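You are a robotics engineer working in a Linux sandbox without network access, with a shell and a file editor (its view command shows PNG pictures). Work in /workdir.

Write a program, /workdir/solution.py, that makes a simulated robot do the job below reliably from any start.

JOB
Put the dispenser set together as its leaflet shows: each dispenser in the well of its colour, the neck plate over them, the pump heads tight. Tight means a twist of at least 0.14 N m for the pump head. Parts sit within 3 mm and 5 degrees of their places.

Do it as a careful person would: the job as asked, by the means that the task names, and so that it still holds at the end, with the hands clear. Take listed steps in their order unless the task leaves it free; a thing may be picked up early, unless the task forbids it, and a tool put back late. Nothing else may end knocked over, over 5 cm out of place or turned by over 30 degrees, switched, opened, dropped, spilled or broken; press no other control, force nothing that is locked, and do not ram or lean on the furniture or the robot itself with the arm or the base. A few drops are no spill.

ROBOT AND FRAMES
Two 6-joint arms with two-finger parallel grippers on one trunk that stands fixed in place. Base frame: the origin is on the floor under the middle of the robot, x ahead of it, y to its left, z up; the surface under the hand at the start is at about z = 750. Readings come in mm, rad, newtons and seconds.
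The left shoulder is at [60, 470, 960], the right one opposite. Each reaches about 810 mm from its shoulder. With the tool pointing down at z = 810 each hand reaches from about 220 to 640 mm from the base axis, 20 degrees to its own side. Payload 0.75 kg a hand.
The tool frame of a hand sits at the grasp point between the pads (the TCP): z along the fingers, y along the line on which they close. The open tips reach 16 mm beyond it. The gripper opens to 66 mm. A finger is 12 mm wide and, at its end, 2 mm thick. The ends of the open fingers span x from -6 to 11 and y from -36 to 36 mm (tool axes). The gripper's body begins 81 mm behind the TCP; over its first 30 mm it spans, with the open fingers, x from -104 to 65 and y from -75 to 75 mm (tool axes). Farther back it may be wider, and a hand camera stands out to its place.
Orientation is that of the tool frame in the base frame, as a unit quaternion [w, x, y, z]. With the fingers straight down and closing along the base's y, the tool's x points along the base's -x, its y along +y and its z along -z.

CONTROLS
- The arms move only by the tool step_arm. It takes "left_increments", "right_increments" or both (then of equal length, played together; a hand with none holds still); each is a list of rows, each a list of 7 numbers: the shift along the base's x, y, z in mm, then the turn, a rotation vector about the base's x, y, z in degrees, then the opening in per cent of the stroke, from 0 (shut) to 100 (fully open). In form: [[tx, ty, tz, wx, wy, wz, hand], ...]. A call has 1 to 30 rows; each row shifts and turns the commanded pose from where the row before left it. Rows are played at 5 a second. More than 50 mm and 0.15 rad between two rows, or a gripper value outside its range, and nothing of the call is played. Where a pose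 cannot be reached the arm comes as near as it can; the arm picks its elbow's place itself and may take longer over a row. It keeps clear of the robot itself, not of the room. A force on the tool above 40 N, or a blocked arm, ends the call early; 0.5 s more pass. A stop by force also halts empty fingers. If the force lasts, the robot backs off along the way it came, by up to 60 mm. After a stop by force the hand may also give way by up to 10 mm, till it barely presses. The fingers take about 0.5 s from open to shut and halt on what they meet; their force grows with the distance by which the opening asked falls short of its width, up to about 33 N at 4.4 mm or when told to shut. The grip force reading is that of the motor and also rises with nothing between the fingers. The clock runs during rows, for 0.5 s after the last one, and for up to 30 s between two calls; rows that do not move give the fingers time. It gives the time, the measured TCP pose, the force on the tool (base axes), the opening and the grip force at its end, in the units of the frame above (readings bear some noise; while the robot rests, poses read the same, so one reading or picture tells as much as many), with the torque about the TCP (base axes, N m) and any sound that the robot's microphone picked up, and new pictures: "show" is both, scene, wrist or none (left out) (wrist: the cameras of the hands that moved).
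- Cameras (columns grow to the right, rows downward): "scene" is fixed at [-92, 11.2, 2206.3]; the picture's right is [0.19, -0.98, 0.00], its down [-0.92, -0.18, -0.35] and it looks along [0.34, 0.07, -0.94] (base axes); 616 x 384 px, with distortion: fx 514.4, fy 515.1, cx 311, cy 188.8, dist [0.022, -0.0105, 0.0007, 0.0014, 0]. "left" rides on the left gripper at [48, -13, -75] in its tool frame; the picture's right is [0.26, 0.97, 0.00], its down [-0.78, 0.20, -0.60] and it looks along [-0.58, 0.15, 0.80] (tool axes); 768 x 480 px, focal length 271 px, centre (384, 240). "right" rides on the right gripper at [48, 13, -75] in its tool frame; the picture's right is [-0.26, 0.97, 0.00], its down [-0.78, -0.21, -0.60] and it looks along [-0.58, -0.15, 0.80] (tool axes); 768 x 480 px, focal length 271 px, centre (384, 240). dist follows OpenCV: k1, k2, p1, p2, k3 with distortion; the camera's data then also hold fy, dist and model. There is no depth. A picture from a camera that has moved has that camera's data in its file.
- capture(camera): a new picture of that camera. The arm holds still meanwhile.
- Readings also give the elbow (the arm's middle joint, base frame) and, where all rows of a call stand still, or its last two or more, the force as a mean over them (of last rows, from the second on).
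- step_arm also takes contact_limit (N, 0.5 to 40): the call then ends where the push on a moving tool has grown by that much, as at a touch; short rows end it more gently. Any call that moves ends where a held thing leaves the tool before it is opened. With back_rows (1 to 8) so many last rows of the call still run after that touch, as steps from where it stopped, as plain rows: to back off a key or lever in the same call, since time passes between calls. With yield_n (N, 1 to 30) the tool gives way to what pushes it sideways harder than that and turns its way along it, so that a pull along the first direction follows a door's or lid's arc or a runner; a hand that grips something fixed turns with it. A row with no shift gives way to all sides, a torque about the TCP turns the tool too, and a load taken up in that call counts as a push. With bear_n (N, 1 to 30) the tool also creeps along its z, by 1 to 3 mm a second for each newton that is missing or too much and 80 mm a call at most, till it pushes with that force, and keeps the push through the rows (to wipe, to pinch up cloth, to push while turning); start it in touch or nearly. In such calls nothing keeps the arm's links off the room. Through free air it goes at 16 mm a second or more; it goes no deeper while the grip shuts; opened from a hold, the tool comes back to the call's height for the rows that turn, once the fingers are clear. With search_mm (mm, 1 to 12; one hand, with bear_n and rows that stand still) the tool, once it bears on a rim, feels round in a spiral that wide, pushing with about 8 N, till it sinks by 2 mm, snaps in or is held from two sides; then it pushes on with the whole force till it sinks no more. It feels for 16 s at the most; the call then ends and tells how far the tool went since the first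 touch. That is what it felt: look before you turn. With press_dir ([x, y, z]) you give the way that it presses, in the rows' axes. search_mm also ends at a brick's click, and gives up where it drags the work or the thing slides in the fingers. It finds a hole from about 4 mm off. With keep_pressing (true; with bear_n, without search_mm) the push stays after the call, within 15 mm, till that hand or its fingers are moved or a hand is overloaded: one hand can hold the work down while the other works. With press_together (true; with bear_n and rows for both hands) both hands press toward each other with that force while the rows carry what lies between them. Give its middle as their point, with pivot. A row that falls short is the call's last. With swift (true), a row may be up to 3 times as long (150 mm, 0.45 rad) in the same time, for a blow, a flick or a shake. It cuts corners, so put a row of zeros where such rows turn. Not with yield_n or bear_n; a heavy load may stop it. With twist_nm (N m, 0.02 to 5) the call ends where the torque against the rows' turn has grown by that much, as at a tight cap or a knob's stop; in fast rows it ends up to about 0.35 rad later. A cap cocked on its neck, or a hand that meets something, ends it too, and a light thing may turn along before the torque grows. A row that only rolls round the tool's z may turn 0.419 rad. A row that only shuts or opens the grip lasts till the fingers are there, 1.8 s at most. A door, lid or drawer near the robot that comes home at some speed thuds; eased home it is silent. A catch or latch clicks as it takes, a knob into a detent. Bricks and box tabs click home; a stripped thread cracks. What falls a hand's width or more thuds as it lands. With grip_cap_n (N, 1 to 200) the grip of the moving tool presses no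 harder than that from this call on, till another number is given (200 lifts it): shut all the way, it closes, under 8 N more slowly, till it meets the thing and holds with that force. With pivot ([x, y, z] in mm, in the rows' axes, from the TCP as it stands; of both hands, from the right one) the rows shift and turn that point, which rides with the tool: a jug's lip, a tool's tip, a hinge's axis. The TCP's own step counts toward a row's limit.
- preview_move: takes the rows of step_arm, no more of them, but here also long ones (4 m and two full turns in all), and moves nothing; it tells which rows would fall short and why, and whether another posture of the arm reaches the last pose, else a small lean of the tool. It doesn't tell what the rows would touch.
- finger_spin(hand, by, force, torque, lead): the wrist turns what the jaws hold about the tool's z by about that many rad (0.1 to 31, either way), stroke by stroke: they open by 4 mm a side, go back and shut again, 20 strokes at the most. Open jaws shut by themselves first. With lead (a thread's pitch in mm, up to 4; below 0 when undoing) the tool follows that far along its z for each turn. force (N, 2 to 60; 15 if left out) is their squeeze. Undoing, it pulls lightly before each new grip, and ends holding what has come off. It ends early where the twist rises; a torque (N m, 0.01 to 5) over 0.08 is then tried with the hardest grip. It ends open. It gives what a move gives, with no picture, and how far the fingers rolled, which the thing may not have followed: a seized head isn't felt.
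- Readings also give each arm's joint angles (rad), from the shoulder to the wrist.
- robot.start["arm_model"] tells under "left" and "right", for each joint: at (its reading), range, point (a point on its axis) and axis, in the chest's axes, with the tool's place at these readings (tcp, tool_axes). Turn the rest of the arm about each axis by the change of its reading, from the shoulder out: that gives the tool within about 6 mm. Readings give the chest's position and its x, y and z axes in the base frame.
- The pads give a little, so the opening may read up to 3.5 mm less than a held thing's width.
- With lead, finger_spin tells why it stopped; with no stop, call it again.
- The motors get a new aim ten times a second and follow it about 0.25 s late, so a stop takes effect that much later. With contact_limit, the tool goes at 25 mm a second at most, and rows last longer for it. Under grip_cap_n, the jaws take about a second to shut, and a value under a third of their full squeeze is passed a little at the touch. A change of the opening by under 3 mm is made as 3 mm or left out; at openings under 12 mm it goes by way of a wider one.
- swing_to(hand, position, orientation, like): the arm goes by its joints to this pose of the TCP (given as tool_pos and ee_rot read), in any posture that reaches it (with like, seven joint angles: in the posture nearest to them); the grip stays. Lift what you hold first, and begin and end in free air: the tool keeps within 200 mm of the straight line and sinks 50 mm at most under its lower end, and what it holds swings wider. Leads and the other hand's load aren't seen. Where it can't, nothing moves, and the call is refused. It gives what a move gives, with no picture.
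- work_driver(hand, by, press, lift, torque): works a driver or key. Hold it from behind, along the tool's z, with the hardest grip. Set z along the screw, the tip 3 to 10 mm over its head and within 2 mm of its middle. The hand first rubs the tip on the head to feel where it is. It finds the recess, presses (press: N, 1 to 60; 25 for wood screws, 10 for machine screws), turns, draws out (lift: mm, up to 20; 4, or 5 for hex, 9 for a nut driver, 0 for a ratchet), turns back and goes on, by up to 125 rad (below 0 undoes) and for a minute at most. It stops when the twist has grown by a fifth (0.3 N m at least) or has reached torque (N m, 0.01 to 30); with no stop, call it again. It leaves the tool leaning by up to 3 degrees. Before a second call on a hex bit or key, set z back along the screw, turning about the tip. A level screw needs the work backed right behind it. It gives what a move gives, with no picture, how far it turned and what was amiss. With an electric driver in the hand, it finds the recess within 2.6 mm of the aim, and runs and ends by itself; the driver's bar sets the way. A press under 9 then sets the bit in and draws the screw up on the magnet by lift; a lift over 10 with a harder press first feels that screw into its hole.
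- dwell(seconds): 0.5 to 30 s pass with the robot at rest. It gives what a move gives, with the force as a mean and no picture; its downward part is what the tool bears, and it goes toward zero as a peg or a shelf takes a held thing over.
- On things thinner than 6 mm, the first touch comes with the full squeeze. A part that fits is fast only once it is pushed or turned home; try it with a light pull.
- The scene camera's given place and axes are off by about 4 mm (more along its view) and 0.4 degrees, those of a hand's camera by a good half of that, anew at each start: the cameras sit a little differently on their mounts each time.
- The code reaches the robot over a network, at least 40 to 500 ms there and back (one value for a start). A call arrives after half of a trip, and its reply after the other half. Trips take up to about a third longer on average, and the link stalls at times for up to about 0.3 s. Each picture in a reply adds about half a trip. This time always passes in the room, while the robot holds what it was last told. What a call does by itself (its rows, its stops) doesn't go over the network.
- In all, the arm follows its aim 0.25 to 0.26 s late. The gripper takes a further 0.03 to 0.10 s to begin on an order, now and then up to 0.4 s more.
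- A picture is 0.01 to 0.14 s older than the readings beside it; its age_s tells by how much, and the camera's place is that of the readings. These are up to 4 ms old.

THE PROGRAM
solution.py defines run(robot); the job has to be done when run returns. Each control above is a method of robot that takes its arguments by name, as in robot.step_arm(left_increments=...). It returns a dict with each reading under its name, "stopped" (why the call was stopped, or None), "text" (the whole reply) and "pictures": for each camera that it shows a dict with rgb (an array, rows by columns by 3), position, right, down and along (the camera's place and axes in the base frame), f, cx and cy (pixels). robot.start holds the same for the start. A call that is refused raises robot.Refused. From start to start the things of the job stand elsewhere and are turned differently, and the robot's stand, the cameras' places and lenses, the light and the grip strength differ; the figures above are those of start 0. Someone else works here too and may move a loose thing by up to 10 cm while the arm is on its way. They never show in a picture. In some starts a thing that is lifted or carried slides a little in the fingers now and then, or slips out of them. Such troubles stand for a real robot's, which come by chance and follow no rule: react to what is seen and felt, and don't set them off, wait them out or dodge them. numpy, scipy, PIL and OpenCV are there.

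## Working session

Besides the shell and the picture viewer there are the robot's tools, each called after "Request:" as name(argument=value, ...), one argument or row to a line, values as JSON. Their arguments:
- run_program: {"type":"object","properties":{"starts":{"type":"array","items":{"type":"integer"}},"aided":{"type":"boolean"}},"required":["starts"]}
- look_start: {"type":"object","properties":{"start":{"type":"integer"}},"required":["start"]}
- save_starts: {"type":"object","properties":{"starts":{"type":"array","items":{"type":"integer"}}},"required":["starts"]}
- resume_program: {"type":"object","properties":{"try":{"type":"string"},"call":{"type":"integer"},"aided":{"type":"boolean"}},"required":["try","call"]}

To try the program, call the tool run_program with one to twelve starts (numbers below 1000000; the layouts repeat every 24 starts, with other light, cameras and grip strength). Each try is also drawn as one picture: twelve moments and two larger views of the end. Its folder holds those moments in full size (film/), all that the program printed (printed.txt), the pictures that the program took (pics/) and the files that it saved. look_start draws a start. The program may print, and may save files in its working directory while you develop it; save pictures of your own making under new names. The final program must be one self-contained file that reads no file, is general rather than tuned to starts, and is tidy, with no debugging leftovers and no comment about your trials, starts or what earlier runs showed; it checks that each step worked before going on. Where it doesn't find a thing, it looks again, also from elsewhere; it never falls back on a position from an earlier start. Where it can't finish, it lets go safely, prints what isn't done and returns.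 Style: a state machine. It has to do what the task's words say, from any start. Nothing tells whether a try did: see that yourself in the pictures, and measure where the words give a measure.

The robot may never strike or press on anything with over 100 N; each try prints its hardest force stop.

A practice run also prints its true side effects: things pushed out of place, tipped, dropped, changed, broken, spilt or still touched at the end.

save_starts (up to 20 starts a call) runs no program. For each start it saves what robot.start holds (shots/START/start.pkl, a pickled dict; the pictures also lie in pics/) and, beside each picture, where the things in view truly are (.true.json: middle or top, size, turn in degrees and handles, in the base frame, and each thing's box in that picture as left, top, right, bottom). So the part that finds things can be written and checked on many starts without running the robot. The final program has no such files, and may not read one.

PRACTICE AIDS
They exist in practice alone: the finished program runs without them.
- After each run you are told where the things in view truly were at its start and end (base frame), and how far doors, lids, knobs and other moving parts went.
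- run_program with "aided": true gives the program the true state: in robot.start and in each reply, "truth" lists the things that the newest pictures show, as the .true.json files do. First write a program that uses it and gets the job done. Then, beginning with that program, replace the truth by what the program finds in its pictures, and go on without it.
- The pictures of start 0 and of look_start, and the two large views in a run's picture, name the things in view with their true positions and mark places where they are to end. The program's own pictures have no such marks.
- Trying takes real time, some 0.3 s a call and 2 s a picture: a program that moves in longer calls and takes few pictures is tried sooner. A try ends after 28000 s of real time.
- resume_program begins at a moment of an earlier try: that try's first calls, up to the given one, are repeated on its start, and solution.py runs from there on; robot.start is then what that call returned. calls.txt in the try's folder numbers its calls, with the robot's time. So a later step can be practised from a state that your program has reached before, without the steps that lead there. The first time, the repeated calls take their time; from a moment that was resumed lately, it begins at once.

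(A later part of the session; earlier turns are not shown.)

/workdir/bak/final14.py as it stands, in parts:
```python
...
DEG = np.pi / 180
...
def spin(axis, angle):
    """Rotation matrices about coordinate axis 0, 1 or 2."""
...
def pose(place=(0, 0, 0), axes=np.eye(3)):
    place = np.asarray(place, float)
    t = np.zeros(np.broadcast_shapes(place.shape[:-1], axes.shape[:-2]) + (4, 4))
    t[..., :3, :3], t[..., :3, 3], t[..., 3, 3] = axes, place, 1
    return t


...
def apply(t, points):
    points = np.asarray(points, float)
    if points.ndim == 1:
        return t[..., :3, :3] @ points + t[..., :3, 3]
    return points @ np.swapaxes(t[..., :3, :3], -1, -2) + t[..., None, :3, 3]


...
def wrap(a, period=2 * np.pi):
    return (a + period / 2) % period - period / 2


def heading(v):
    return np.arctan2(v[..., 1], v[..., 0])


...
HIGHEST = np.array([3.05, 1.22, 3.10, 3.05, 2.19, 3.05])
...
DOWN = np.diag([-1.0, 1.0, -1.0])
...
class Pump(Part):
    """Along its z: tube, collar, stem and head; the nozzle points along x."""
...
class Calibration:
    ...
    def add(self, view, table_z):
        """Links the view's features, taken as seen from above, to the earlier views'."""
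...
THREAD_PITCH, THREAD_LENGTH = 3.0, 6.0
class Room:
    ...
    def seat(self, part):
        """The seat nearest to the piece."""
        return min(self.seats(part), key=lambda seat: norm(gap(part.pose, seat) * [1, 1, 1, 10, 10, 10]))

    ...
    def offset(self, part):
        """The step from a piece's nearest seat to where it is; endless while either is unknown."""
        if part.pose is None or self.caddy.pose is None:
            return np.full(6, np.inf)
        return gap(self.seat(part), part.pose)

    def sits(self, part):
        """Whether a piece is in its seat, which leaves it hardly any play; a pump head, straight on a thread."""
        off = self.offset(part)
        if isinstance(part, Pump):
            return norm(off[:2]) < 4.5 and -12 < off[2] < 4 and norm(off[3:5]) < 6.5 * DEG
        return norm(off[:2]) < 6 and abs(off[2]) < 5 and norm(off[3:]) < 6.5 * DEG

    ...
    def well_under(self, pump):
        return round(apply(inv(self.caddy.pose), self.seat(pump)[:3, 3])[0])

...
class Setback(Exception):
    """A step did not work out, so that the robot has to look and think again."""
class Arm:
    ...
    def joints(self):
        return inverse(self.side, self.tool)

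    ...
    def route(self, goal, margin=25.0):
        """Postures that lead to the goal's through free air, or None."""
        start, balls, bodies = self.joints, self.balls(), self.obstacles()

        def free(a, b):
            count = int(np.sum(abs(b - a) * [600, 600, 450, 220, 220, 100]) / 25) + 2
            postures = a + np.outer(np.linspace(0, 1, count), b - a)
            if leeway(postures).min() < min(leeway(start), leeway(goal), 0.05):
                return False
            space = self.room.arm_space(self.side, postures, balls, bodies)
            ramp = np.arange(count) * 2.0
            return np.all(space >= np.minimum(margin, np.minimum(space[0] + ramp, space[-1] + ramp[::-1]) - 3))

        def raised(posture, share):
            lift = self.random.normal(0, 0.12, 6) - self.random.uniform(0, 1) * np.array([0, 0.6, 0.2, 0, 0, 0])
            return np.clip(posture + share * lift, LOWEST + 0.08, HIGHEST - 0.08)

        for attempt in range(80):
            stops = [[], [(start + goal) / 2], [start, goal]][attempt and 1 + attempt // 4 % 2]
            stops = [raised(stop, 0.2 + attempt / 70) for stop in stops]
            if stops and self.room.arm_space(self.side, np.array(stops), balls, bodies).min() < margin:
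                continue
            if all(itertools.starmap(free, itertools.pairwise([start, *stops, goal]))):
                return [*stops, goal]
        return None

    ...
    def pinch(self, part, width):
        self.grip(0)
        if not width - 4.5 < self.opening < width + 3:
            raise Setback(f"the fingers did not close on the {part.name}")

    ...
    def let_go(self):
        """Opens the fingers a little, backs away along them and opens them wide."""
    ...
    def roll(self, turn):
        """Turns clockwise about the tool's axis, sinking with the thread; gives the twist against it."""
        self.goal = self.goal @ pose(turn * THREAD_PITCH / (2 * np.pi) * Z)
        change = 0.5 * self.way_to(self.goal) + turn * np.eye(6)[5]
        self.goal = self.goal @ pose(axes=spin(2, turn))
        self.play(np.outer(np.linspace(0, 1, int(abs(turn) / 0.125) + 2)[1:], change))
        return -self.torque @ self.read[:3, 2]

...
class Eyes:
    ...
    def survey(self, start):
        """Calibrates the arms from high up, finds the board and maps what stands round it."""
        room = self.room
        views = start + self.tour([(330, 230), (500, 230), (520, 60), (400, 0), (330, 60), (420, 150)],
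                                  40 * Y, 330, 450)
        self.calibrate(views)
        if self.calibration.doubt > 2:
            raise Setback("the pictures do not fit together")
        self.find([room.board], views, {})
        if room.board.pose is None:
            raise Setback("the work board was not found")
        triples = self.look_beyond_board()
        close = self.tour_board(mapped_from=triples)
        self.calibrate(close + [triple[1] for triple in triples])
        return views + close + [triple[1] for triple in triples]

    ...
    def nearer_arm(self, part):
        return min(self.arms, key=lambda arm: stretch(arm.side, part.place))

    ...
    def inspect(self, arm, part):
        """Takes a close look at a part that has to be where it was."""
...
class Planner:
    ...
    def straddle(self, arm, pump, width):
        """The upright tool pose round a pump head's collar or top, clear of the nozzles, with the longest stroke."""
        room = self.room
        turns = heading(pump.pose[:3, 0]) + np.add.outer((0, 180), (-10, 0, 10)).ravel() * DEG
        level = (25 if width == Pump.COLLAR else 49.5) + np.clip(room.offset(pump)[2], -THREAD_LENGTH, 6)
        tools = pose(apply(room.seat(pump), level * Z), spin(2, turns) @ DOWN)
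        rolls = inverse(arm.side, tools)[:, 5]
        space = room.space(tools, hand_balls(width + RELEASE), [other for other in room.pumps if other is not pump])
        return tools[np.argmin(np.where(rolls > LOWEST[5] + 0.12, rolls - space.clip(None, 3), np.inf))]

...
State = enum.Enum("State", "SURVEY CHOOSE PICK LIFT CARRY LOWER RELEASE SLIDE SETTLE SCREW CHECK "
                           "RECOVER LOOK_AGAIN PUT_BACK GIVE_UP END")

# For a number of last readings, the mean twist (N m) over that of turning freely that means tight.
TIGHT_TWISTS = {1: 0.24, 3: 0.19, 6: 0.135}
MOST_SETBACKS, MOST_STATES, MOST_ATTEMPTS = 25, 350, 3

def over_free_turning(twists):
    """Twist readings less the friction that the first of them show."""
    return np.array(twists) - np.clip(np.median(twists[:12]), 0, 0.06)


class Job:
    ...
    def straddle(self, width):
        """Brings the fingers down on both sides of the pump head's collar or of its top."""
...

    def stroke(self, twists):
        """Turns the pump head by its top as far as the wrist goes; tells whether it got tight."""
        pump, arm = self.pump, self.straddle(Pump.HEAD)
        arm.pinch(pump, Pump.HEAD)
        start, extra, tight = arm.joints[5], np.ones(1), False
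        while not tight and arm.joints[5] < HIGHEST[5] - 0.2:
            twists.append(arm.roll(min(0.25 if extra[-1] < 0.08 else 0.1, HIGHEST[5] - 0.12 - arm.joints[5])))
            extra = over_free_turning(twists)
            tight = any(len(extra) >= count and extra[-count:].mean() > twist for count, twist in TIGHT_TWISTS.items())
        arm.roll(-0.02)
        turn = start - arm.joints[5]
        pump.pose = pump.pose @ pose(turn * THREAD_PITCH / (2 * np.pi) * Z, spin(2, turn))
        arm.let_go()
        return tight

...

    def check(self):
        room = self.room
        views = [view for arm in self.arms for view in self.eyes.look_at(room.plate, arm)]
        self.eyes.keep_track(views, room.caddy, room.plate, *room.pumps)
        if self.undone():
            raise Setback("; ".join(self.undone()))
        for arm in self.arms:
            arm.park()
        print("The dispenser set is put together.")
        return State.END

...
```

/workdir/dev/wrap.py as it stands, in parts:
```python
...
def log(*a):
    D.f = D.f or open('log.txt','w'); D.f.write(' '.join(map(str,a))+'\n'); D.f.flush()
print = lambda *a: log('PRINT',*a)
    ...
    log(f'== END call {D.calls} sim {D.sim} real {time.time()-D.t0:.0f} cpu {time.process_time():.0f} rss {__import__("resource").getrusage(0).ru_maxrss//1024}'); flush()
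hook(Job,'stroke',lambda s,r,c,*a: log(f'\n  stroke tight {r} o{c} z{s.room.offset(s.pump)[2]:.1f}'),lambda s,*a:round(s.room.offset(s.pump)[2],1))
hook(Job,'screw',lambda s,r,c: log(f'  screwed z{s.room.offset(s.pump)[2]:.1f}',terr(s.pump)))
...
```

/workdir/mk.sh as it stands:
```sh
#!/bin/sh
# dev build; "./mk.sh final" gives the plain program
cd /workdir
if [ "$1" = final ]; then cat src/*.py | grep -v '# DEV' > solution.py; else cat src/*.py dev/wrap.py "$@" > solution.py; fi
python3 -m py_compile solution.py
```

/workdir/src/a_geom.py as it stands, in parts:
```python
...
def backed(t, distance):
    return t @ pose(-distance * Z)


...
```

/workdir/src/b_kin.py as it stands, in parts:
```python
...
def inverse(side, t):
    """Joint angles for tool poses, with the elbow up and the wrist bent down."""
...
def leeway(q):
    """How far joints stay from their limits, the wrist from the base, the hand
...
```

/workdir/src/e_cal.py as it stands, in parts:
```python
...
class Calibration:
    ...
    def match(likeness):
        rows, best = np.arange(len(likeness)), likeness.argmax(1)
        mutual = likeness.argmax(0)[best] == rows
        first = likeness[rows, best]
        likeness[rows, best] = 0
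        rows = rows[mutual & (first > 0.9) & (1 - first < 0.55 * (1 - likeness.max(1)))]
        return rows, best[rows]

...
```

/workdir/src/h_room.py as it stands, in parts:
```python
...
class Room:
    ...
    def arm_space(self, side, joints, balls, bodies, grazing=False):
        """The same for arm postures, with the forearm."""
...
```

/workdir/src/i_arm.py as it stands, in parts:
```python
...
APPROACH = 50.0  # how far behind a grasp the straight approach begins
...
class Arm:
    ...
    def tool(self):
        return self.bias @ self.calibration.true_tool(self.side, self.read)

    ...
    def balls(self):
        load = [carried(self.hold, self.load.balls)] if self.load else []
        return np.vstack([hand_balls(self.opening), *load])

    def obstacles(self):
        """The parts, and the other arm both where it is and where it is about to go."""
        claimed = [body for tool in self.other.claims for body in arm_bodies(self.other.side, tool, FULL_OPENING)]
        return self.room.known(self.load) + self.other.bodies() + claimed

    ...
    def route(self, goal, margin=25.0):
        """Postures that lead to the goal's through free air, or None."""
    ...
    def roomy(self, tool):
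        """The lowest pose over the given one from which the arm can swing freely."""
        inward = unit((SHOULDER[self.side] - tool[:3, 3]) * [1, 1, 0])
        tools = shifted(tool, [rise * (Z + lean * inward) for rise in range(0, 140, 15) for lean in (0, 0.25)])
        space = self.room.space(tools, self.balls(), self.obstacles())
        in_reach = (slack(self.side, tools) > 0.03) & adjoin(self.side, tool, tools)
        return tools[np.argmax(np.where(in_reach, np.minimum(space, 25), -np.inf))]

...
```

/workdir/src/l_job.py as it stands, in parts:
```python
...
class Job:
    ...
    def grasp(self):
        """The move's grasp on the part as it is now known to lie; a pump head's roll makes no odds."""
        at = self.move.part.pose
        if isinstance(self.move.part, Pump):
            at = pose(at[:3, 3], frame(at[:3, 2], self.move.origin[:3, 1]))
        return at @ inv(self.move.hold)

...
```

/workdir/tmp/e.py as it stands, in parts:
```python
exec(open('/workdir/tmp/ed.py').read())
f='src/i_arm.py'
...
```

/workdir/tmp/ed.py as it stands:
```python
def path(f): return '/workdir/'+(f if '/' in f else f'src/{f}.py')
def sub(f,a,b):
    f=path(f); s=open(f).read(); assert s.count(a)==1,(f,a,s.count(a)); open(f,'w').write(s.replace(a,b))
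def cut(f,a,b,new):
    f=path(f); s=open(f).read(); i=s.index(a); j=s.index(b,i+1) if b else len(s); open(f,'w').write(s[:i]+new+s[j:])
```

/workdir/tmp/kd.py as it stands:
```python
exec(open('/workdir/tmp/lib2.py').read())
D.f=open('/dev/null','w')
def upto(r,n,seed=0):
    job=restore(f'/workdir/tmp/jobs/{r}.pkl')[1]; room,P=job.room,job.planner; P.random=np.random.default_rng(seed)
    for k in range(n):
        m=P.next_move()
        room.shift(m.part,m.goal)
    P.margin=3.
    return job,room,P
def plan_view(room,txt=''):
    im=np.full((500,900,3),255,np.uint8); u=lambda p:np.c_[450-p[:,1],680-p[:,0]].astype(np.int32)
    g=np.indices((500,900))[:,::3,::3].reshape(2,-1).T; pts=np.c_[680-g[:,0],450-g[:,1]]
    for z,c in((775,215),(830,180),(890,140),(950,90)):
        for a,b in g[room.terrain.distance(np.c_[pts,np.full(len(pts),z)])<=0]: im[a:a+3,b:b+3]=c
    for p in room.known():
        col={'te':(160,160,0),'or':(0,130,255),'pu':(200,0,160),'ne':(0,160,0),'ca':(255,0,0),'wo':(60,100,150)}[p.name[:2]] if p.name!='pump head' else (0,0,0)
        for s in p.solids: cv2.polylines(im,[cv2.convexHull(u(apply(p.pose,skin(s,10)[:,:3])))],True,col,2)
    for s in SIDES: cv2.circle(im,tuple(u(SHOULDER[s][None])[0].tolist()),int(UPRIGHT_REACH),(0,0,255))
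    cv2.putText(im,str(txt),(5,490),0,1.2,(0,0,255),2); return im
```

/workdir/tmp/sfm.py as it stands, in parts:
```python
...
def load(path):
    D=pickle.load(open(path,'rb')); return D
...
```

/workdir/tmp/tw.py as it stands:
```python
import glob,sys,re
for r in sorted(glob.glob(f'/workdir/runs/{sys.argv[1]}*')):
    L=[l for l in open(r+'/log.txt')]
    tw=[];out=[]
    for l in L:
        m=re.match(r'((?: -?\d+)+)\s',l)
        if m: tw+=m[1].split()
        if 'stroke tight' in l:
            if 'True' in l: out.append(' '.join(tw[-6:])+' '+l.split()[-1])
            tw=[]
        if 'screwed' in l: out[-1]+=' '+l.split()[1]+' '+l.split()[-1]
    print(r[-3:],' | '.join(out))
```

View /workdir/tmp/m.jpg

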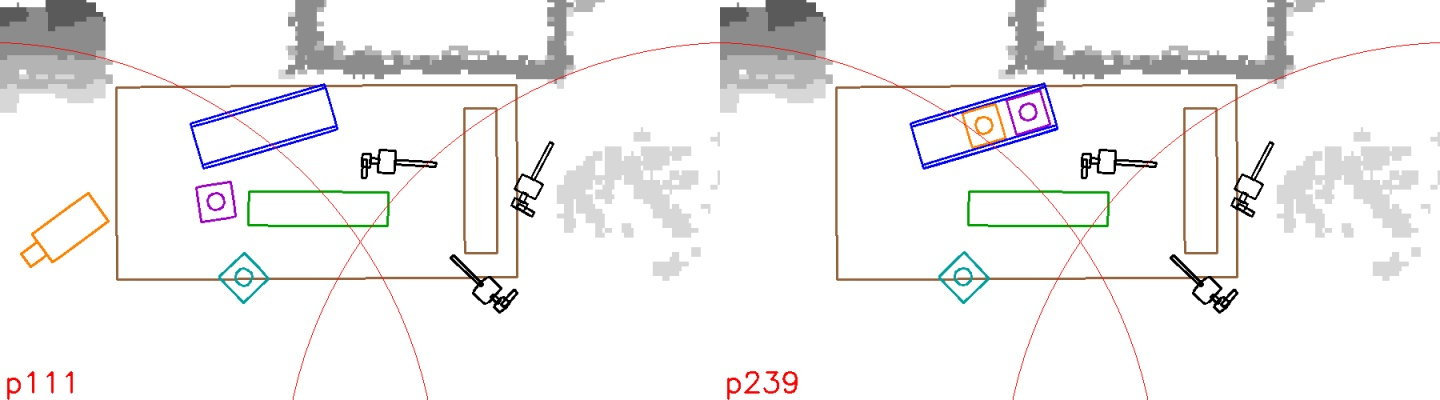

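```bash
cd /workdir && sed -n 168,178p runs/040_start247/log.txt | cut -c1-190; c=$(sed -n 177p runs/040_start247/log.txt | awk '{print $4}'); cat > tmp/nf.py <<'E'
exec(open('/workdir/tmp/kd.py').read())
np.set_printoptions(precision=2)
job=load('040_start247',int(sys.argv[1])); room=job.room; room.unsure=False; a=job.move.arm
t=backed(job.grasp(),APPROACH); up=a.roomy(t); q=inverse(a.side,up)
print(a.side,'start',a.joints,leeway(a.joints),a.tool[:3,3],'goal',q,leeway(q),up[:3,3],'other',a.other.tool[:3,3])
P=a.joints+np.outer(np.linspace(0,1,15),q-a.joints)
print(leeway(P)); print(room.arm_space(a.side,P,a.balls(),a.obstacles()).round())
print([bool(a.route(q,m)) for m in (25,25,25,25,25,25,15,15,10)])
E
python3 tmp/nf.py $c
```

```text
   fit refit neck plate n2 q0.73 d[-0.3 -0.2 -0.1][-0.1 -0.3 -0.2] err[0.7 0.4 1.2] tilt 1.7/0 z858.0
   fit refit neck plate n2 q0.73 d[-0.4 -0.8  0.8][-0.2  0.9 -0.1] err[0.7 0.4 1.2] tilt 1.7/0 z858.0
== choose call 325 sim 581.2 real 492 cpu 58
  plan 3.0 left caddy merit -14 w58/66 from [521.9 119.8 774.1] tilt 39 to [433.6 155.6 773.8] tilt 39 at [-86.6   0.    9.5]
== pick call 325 sim 581.2 real 496 cpu 62
   glide r 2mm to [ 270. -400. 1080.] calls 0 left 2.3 dF [0. 0. 0.] o66.1 #326
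   glide r 2mm to [ 270. -400. 1080.] calls 0 left 2.3 dF [0. 0. 0.] o66.1 #326
   fit refit caddy n2 q0.68 d[-0.1  0.  -0. ][0. 0. 0.] err[ 0.  -0.1  0.5] tilt 0.8/0 z779.0
PRINT PICK: no free way for the arm
== recover call 331 sim 599.9 real 510 cpu 64
== look_again call 331 sim 599.9 real 510 cpu 64
left start [-1.08  0.46  1.79  1.23  1.03 -1.55] 0.7593944071469871 [420.04 134.89 905.23] goal [-0.28  0.48  1.85 -1.01  0.69 -1.37] 0.4378558376450723 [486.05 235.22 837.33] other [ 270.86 -399.41 1082.08]
[0.76 0.76 0.73 0.71 0.68 0.66 0.63 0.61 0.58 0.56 0.54 0.51 0.49 0.46 0.44]
[50. 50. 50. 50. 50. 43. 37. 26. 17. 18. 15.  3.  8. 15. 26.]
[True, True, True, False, False, True, True, True, True]
```

```bash
cd /workdir && grep -E "^( -?[0-9]+)+ |stroke tight" runs/040_start247/log.txt | sed 's/   glide.*//' | cut -c1-200; echo; grep -E "^( -?[0-9]+)+ |stroke tight" runs/037_start207/log.txt | sed 's/   glide.*//' | cut -c1-200; cat > tmp/tq.py <<'E'
exec(open('/workdir/tmp/kd.py').read())
np.set_printoptions(precision=2)
for run in sys.argv[1:]:
    S=pickle.load(open(f'/workdir/runs/{run}/servo.pkl','rb'))
    for k,g in itertools.groupby(S,key=lambda s:s[-1]=='roll'):
        g=list(g)
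        if k:
            tw=np.array([-s[5]@s[3][:3,2] for s in g]); q=np.array([inverse(s[1],s[3])[5] for s in g]); o=np.array([s[6] for s in g])
            if tw.max()>.15: print(run,'\n tw',tw[-9:],'\n dq',np.diff(q)[-9:],'\n ask',np.array([s[2][0][5] for s in g])[-9:],'\n o',o[-9:])
E
python3 tmp/tq.py 040_start247
```

```text
 5 3 9 2 6 5 -0 8 1 3 2 4 6 2 -3
  stroke tight False o0.6 z-1.0
 5 7 4 7 5 7 2 7 3 5 3 1 5 3 -1
  stroke tight False o-1.0 z-2.6
 5 3 5 2 4 3 4 8 8 0 5 5 5 -1
  stroke tight False o-2.6 z-4.0
 7 2 6 7 5 3 1 4 6 5 10 21 17 13 20 9
  stroke tight False o-4.0 z-5.5
 22 21
  stroke tight True o-5.5 z-5.6
 1 2 6 3 1 6 6 5 8 5 4 5 3 1 6 4 6 4 6 6 1
  stroke tight False o-0.3 z-2.6
 4 5 6 1 1 6 2 1 5 8 5 6 9 -3
  stroke tight False o-2.6 z-4.0
 0 6 4 0 3 0 5 3 3 1 4 4 6 5 7
  stroke tight False o-4.0 z-5.6
 6 5 5 5 -1 16 21 15 15 22 22 18 5
  stroke tight True o-5.6 z-6.5
 2 -3 6 0 4 4 1 -1 3 -1 3 3 5 5 4 7 1 1 8 5 4 2 2 1 -4
  stroke tight False o0.4 z-2.4
 5 1 2 2 3 4 2 3 3 2 2 5 6 4 2 -1
  stroke tight False o-2.4 z-4.0
 1 3 4 7 4 4 4 2 7 6 1 6 14 7
  stroke tight False o-4.0 z-5.5
 24 28 20
  stroke tight True o-5.5 z-5.6

 1 3 1 4 3 1 5 5 2 3 4 3 0 3 2 3 5 2 4 4 3 5 3 -2
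  stroke tight False o-0.6 z-3.2
 5 1 4 6 7 4 3 4 4 6 7 8 6 -3
  stroke tight False o-3.2 z-4.7
 2 7 3 3 3 4 3 4 6 7 3 6 4 5 -0
  stroke tight False o-4.7 z-6.2
 4 7 18 21 17 16 22 14
  stroke tight True o-6.2 z-6.7
 7 5 4 3 7 2 5 5 3 3 1 3 4 4 4 6 2 4 0 6 7 3 2 1
  stroke tight False o-0.6 z-3.2
 2 4 6 9 -0 1 5 4 2 2 6 7 3 -4
  stroke tight False o-3.2 z-4.7
 4 3 4 -0 5 7 3 3 3 4 2 8 7 6 -1
  stroke tight False o-4.7 z-6.2
 4 5 18 19 20 15 21 23 15
  stroke tight True o-6.2 z-6.7
 7 6 6 7 1 6 7 6 0 4 7 0 7 2 -3
  stroke tight False o0.4 z-1.1
 4 3 4 7 7 4 3 2 3 4 6 7 5 -2
  stroke tight False o-1.1 z-2.6
 5 -3 4 5 5 4 7 5 4 3 4 5 4 6 -1
  stroke tight False o-2.6 z-4.2
 8 3 4 8 4 6 1 8 2 4 10 23 22 14 22 7
  stroke tight False o-4.2 z-5.6
 23 17 -1
  stroke tight True o-5.6 z-5.7
040_start247 
 tw [0.04 0.06 0.05 0.1  0.21 0.17 0.13 0.2  0.09] 
 dq [0.26 0.24 0.25 0.24 0.23 0.12 0.1  0.1  0.  ] 
 ask [ 0.25  0.25  0.25  0.25  0.25  0.11  0.1   0.1  -0.02] 
 o [17.1 17.1 17.1 17.1 17.1 16.8 17.1 17.1 17.1]
040_start247 
 tw [0.22 0.21] 
 dq [0.] 
 ask [ 0.1 -0. ] 
 o [17.1 17.1]
040_start247 
 tw [-0.01  0.16  0.21  0.15  0.15  0.22  0.22  0.18  0.05] 
 dq [0.25 0.23 0.1  0.12 0.1  0.1  0.09 0.11 0.  ] 
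 ask [ 0.25  0.25  0.11  0.11  0.1   0.1   0.1   0.11 -0.02] 
 o [17.1 17.1 17.1 17.1 16.8 17.1 17.1 16.8 16.8]
040_start247 
 tw [0.24 0.28 0.2 ] 
 dq [0.11 0.  ] 
 ask [ 0.1   0.11 -0.01] 
 o [17.1 17.1 17.1]
```

```bash
cd /workdir && cat > tmp/tq2.py <<'E'
exec(open('/workdir/tmp/kd.py').read())
np.set_printoptions(precision=2)
for d in sorted(glob.glob('/workdir/runs/03[0347]*')+glob.glob('/workdir/runs/040*')):
    if not os.path.exists(d+'/servo.pkl'): continue
    S=pickle.load(open(d+'/servo.pkl','rb')); T=lambda s:-s[5]@s[3][:3,2]
    air=[(np.sign(s[2][0][5]),T(s)) for s in S if s[-1]=='follow' and not s[7] and abs(s[2][0][5])>.2]; air=np.array(air)
    free=[];pl=[];longest=(0,)
    for k,g in itertools.groupby(S,key=lambda s:s[-1]=='roll'):
        g=list(g)[:-1]
        if k and g:
            tw=np.array([T(s) for s in g]); q=np.array([inverse(s[1],s[3])[5] for s in g]); i=np.argmax(tw>.135) if tw.max()>.135 else len(tw)
            free+=list(tw[:max(i-1,0)]); pl+=list(tw[i+1:])
            if i<len(tw) and q[-1]-q[i]>longest[0]: longest=(q[-1]-q[i],(tw[i:]*100).round().astype(int),max(s[6] for s in g))
    print(d[-12:].replace('start',''),'air+ %.3f air- %.3f free %.3f top %.3f'%(air[air[:,0]>0,1].mean(),air[air[:,0]<0,1].mean(),np.mean(free or [0]),np.mean(pl or [0])),*(('%.2f'%longest[0],*longest[1:]) if longest[0]>.45 else ()))
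E
python3 tmp/tq2.py | cut -c1-170
```

```text
030_101 air+ 0.009 air- -0.015 free 0.041 top 0.208 1.02 [20 19 13 21 18 17 16 17 16 26 26] 17.2
030_103 air+ 0.001 air- -0.006 free 0.039 top 0.230 0.82 [20 23 17 20 24 26 19 28 27] 16.9
030_104 air+ 0.001 air- -0.005 free 0.039 top 0.253
030_105 air+ 0.007 air- -0.004 free 0.039 top 0.247
030_106 air+ 0.010 air- -0.006 free 0.043 top 0.255
/030_87 air+ 0.004 air- -0.008 free 0.040 top 0.268
/030_88 air+ 0.011 air- -0.012 free 0.051 top 0.000
/030_92 air+ 0.007 air- -0.011 free 0.045 top 0.000
/030_95 air+ 0.003 air- -0.005 free 0.042 top 0.308
/030_97 air+ 0.000 air- -0.004 free 0.036 top 0.253 0.90 [15 19 24 17 23 24 18 22 33 45] 17.0
/030_99 air+ 0.002 air- -0.001 free 0.042 top 0.243
033_120 air+ 0.006 air- -0.005 free 0.035 top 0.190 1.26 [18 21 18 14 17 15 16 23 18 11 28 27] 17.2
033_122 air+ 0.007 air- -0.015 free 0.040 top 0.207 1.25 [23 21 20 14 21 24 12 19 17 21 30 38] 17.9
033_124 air+ 0.007 air- -0.009 free 0.040 top 0.290
033_126 air+ 0.009 air- -0.011 free 0.039 top 0.258 1.00 [16 21 20 28 21 27 24 20 23 29 36] 16.9
033_131 air+ 0.008 air- -0.009 free 0.037 top 0.208 1.52 [23 22 18 19 21 16 21 19 20 18 18 25 20 19 31 30] 17.5
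033_132 air+ -0.002 air- -0.007 free 0.039 top 0.241 0.91 [18 24 26 19 21 29 20 21 23 25] 17.3
033_133 air+ 0.001 air- -0.005 free 0.042 top 0.267
033_134 air+ 0.007 air- -0.008 free 0.040 top 0.208 1.43 [20 28 20 20 19 19 18 23 17 20 25 15 21 19  8] 17.4
033_137 air+ 0.010 air- -0.009 free 0.037 top 0.267
033_138 air+ 0.002 air- -0.009 free 0.042 top 0.242 0.51 [19 22 29 18 17 23] 17.2
033_139 air+ 0.001 air- -0.006 free 0.037 top 0.272
033_141 air+ 0.007 air- 0.003 free 0.042 top 0.271
034_145 air+ 0.004 air- -0.013 free 0.038 top 0.270
034_147 air+ 0.000 air- -0.007 free 0.048 top 0.250
034_149 air+ 0.002 air- -0.014 free 0.037 top 0.261
034_151 air+ 0.005 air- -0.007 free 0.000 top 0.000
034_152 air+ 0.004 air- -0.006 free 0.044 top 0.178 0.66 [21 12 18 13 22 29] 17.4
034_153 air+ 0.003 air- -0.005 free 0.039 top 0.245
034_154 air+ 0.004 air- 0.002 free 0.047 top 0.214
034_159 air+ 0.005 air- -0.008 free 0.041 top 0.208 0.52 [22 22 17 17 20 18] 17.2
034_160 air+ 0.003 air- -0.004 free 0.037 top 0.222
034_164 air+ 0.007 air- -0.012 free 0.041 top 0.259
034_166 air+ 0.010 air- -0.004 free 0.047 top 0.198 0.74 [16 22 21 25 17  9 31] 17.2
034_167 air+ 0.005 air- -0.009 free 0.042 top 0.252
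037_170 air+ -0.000 air- -0.004 free 0.043 top 0.267
037_193 air+ -0.001 air- -0.007 free 0.034 top 0.255
037_195 air+ 0.001 air- -0.009 free 0.042 top 0.269
037_197 air+ 0.008 air- -0.005 free 0.041 top 0.262
037_200 air+ 0.006 air- -0.007 free 0.000 top 0.000
037_201 air+ 0.003 air- -0.002 free 0.040 top 0.267
037_202 air+ 0.005 air- -0.008 free 0.040 top 0.279
037_207 air+ -0.000 air- -0.008 free 0.041 top 0.191 0.51 [18 19 20 15 21 23] 17.2
037_208 air+ 0.007 air- -0.004 free 0.040 top 0.219 0.66 [15 11 22 24 18 25] 17.0
037_212 air+ 0.009 air- -0.005 free 0.042 top 0.264
037_214 air+ 0.011 air- -0.011 free 0.047 top 0.212 0.52 [19 20 17 20 26 25] 17.3
040_247 air+ 0.003 air- -0.005 free 0.039 top 0.191 0.62 [16 21 15 15 22 22 18] 17.1
```

```bash
cd /workdir && grep "PRINT" runs/033_start*/log.txt | grep -v "put together" | cut -c10-140; python3 tmp/tw.py 033 | grep -E "^(120|122|126|131|134)" | cut -c1-200; grep -E "^( -?[0-9]+)+ |stroke tight" runs/033_start134/log.txt | sed 's/   glide.*//' | grep -A1 -E " (1[5-9]|2[0-9])" | cut -c1-140; grep -n "tight" bak/src8/l_job.py | sed -n 1,12p | grep -i "twist"; grep -n "TIGHT" bak/src8/l_job.py | head -2
```

```text
start120/log.txt:PRINT SLIDE: the caddy is not where it was
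start120/log.txt:PRINT RELEASE: the pump head is not where it was
start124/log.txt:PRINT CARRY: no free way for the arm
start124/log.txt:PRINT PICK: the fingers did not close on the neck plate
start124/log.txt:PRINT RELEASE: the pump head is not where it was
start131/log.txt:PRINT RELEASE: the pump head is not where it was
start134/log.txt:PRINT CHOOSE: no part can be moved safely
start134/log.txt:PRINT LOOK_AGAIN: a teal dispenser was not found
start134/log.txt:PRINT LOOK_AGAIN: a teal dispenser was not found
start134/log.txt:PRINT LOOK_AGAIN: a orange dispenser was not found
start134/log.txt:PRINT LOOK_AGAIN: a orange dispenser was not found
start134/log.txt:PRINT LOOK_AGAIN: a orange dispenser was not found
start134/log.txt:PRINT SCREW: the right arm was stopped: stopped in row 1 (right hand): the held thing left the tool; the commanded
start137/log.txt:PRINT RELEASE: the neck plate is not where it was
start139/log.txt:PRINT LIFT: the pump head does not lie in the fingers as it should
start139/log.txt:PRINT LIFT: the pump head does not lie in the fingers as it should
start139/log.txt:PRINT LIFT: the pump head does not lie in the fingers as it should
start139/log.txt:PRINT LIFT: the pump head does not lie in the fingers as it should
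120 23 18 11 28 27 12 z-6.4 z-5.9 z857.0 | 20 18 21 27 25 25 z-6.6 z-5.9 z857.0 | 17 12 21 20 20 12 z-6.4 z-5.8 z857.0
122 11 16 18 20 24 11 z-7.1 z-6.2 z857.0 | 23 17 12 25 26 14 z-6.6 z-6.4 z857.0 | 19 17 21 30 38 31 z-6.8 z-6.8 z857.0
126 2 6 18 25 30 28 z-6.5 z-6.0 z857.0 | 8 18 27 24 31 18 z-6.1 z-6.1 z857.0 | 24 20 23 29 36 29 z-6.4 z-5.7 z857.0
131 25 20 19 31 30 14 z-6.5 z-5.9 z857.0 | 18 15 21 26 24 15 z-6.6 z-6.0 z857.0 | 27 12 z-6.7 z-6.2 z857.0
134 22 18 24 26 23 8 z-8.5 z-8.2 z857.0 | 12 11 15 28 23 13 z-7.5 z-7.2 z857.0 | 1 13 21 23 22 0 z-8.5 z-8.2 z857.0
 3 5 9 4 2 7 2 3 2 2 11 20 24 26 18 7
  stroke tight False o-6.1 z-7.6
 20 28 20 20 19 19 18 23 17 20 25 15 21 19 8 30  STOP 987 stopped in row 1 (right hand): the held thing left the tool; the commanded pose is
 20 19 15 20 22 18 24 26 23 8
  stroke tight True o-8.0 z-8.5
--
 1 4 1 5 2 4 6 3 2 12 11 15 28 23 13
  stroke tight True o-6.2 z-7.5
--
 2 7 1 13 21 23 22 0
  stroke tight True o-8.0 z-8.5
6:# Twists (N m) over that of turning freely that mean tight if felt once, twice and three times in a row.
188:            tight = any(extra[-count:].min() > twist for count, twist in enumerate(TIGHT_TWISTS, 1))
199:            tight = self.stroke(twists)
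7:TIGHT_TWISTS = (0.28, 0.2, 0.16)
188:            tight = any(extra[-count:].min() > twist for count, twist in enumerate(TIGHT_TWISTS, 1))
```

```bash
cd /workdir
grep -h "PRINT S[CE]" runs/02[89]_start*/log.txt runs/03[0347]_start*/log.txt | cut -c1-90 | sort | uniq -c; grep -h -c "stroke tight" runs/029_start*/log.txt | paste -sd+ | bc; grep -h "== settle" runs/03[0347]_start*/log.txt | wc -l
python3 - <<'E'
exec(open('tmp/ed.py').read())
sub('i_arm','for attempt in range(80):','for attempt in range(240):')
sub('i_arm','0.2 + attempt / 70)','0.2 + attempt % 80 / 70)')
cut('k_plan','''        room = self.room
        turns = heading(pump.pose''','''        rolls = inverse(arm.side, tools)[:, 5]''','''        room, height = self.room, self.room.offset(pump)[2]
        skew, level = ((16, 25 + np.clip(height, -3, 6)) if width == Pump.COLLAR
                       else (10, 49.5 + np.clip(height, -THREAD_LENGTH, 6)))
        turns = heading(pump.pose[:3, 0]) + np.add.outer((0, 180), (-skew, 0, skew)).ravel() * DEG
        tools = pose(apply(room.seat(pump), level * Z), spin(2, turns) @ DOWN)
''')
cut('l_job','# For a number of last','MOST_SETBACKS,','''Feel = enum.Enum("Feel", "FREE SLIPPING TIGHT")

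# For a number of last readings, the mean twist (N m) over that of turning freely that means tight.
TIGHT_TWISTS = {1: 0.24, 3: 0.19}
STIFF_TWIST = 0.08
''')
cut('l_job','    def stroke(','    def check(','''    def stroke(self, width, twists):
        """Turns the pump head by its top or collar, at most as far as the wrist goes; tells how it then feels."""
        pump, arm = self.pump, self.straddle(width)
        arm.pinch(pump, width)
        start, first, step, feel = arm.joints[5], len(twists), 1.7 / width, Feel.FREE
        while feel is Feel.FREE and arm.joints[5] < HIGHEST[5] - 0.2:
            twists.append(arm.roll(min(step, HIGHEST[5] - 0.12 - arm.joints[5])))
            extra = over_free_turning(twists)[first:]
            step = (1.7 if extra[-1] > STIFF_TWIST else 4.4) / width
            if any(extra[-count:].sum() > count * twist for count, twist in TIGHT_TWISTS.items()):
                feel = Feel.TIGHT
            elif np.sum(extra > STIFF_TWIST) >= 5:
                feel = Feel.SLIPPING
        arm.roll(-0.02)
        turn = start - arm.joints[5]
        pump.pose = pump.pose @ pose(turn * THREAD_PITCH / (2 * np.pi) * Z, spin(2, turn))
        arm.let_go()
        return feel

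    def screw(self):
        """Screws a pump head down by its top, and sees that it has sunk along its thread.

        Should the fingers slip there before it is tight, they take it by the wider collar.
        """
        room, pump, twists, width = self.room, self.pump, [], Pump.HEAD
        for _ in range(8):
            feel = self.stroke(width, twists)
            if over_free_turning(twists).max() > STIFF_TWIST or room.offset(pump)[2] < -THREAD_LENGTH - 1:
                self.eyes.inspect(self.eyes.nearer_arm(pump), pump)
            if not room.sits(pump):
                break
            if feel is not Feel.FREE and room.offset(pump)[2] < -THREAD_LENGTH / 2:
                if feel is Feel.TIGHT:
                    self.tight.add(room.well_under(pump))
                    print(f"A pump head is tight, with a twist of {over_free_turning(twists)[-2:].mean():.2f} N m.")
                    return State.CHOOSE
                width = Pump.COLLAR
        raise Setback("the pump head did not screw down tight")

''')
sub('l_job','''GIVE_UP END")

Feel''','''GIVE_UP END")
Feel''')
sub('l_job','''        start, first, step, feel = arm.joints[5], len(twists), 1.7 / width, Feel.FREE
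''','''        short, long = (0.1, 0.25) if width == Pump.HEAD else (0.06, 0.12)
        start, first, step, feel = arm.joints[5], len(twists), short, Feel.FREE
''')
sub('l_job','(1.7 if extra[-1] > STIFF_TWIST else 4.4) / width','short if extra[-1] > STIFF_TWIST else long')
sub('dev/wrap.py',"stroke tight {r} o{c}","stroke w{a[0]} {r.name} o{c}")
E
./mk.sh; awk 'length>120' src/*.py | wc -l; cp -r src bak/src15
```

```text
      4 PRINT SCREW: the hand did not get round the pump head
      2 PRINT SCREW: the hand did not get to the pump head's collar
      2 PRINT SCREW: the pump head has been moved
      1 PRINT SCREW: the right arm was stopped: stopped in row 1 (right hand): the held thing left
1
0bash: bc: command not found
```

```bash
cd /workdir && python3 - <<'E'
exec(open('tmp/ed.py').read())
sub('l_job','''print(f"A pump head is tight, with a twist of {over_free_turning(twists)[-2:].mean():.2f} N m.")''','''print(f"A pump head is tight; its last twist read {over_free_turning(twists)[-1]:.2f} N m.")''')
E
./mk.sh; grep -l "PRINT SCREW: the hand" runs/0[23]*/log.txt; grep "== screw" runs/040_start247/log.txt; c=$(grep -m1 "== screw" runs/040_start247/log.txt | awk '{print $4}'); echo /workdir/runs/040_start247/snap$c.pkl > tmp/RESUME; cat > tmp/tw.py <<'E'
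import glob,sys,re
for r in sorted(glob.glob(f'/workdir/runs/{sys.argv[1]}*')):
    tw=[];out=[]
    for l in open(r+'/log.txt'):
        m=re.match(r'((?: -?\d+)+)\s',l)
        if m: tw+=m[1].split()
        if ' stroke w' in l:
            if 'FREE' not in l or 'w28' in l: out.append(('COLLAR ' if 'w28' in l else '')+' '.join(tw[-7:-1])+' '+l.split()[2][0])
            tw=[]
        if 'screwed' in l: out.append(l.split()[-1][:4]+' |')
        if l.startswith('PRINT') and 'tight;' not in l and 'together' not in l: out.append('['+l[6:50].strip()+']')
        if 'Traceback' in l: out.append('CRASH')
    print(r[-3:],' '.join(out))
E
```

```text
runs/027_start50/log.txt
runs/027_start53/log.txt
runs/028_start62/log.txt
runs/029_start65/log.txt
runs/030_start103/log.txt
runs/030_start95/log.txt
runs/030_start99/log.txt
runs/034_start153/log.txt
== screw call 485 sim 884.5 real 783 cpu 82
== screw call 747 sim 1244.8 real 1148 cpu 97
== screw call 1056 sim 1749.4 real 1611 cpu 114
```

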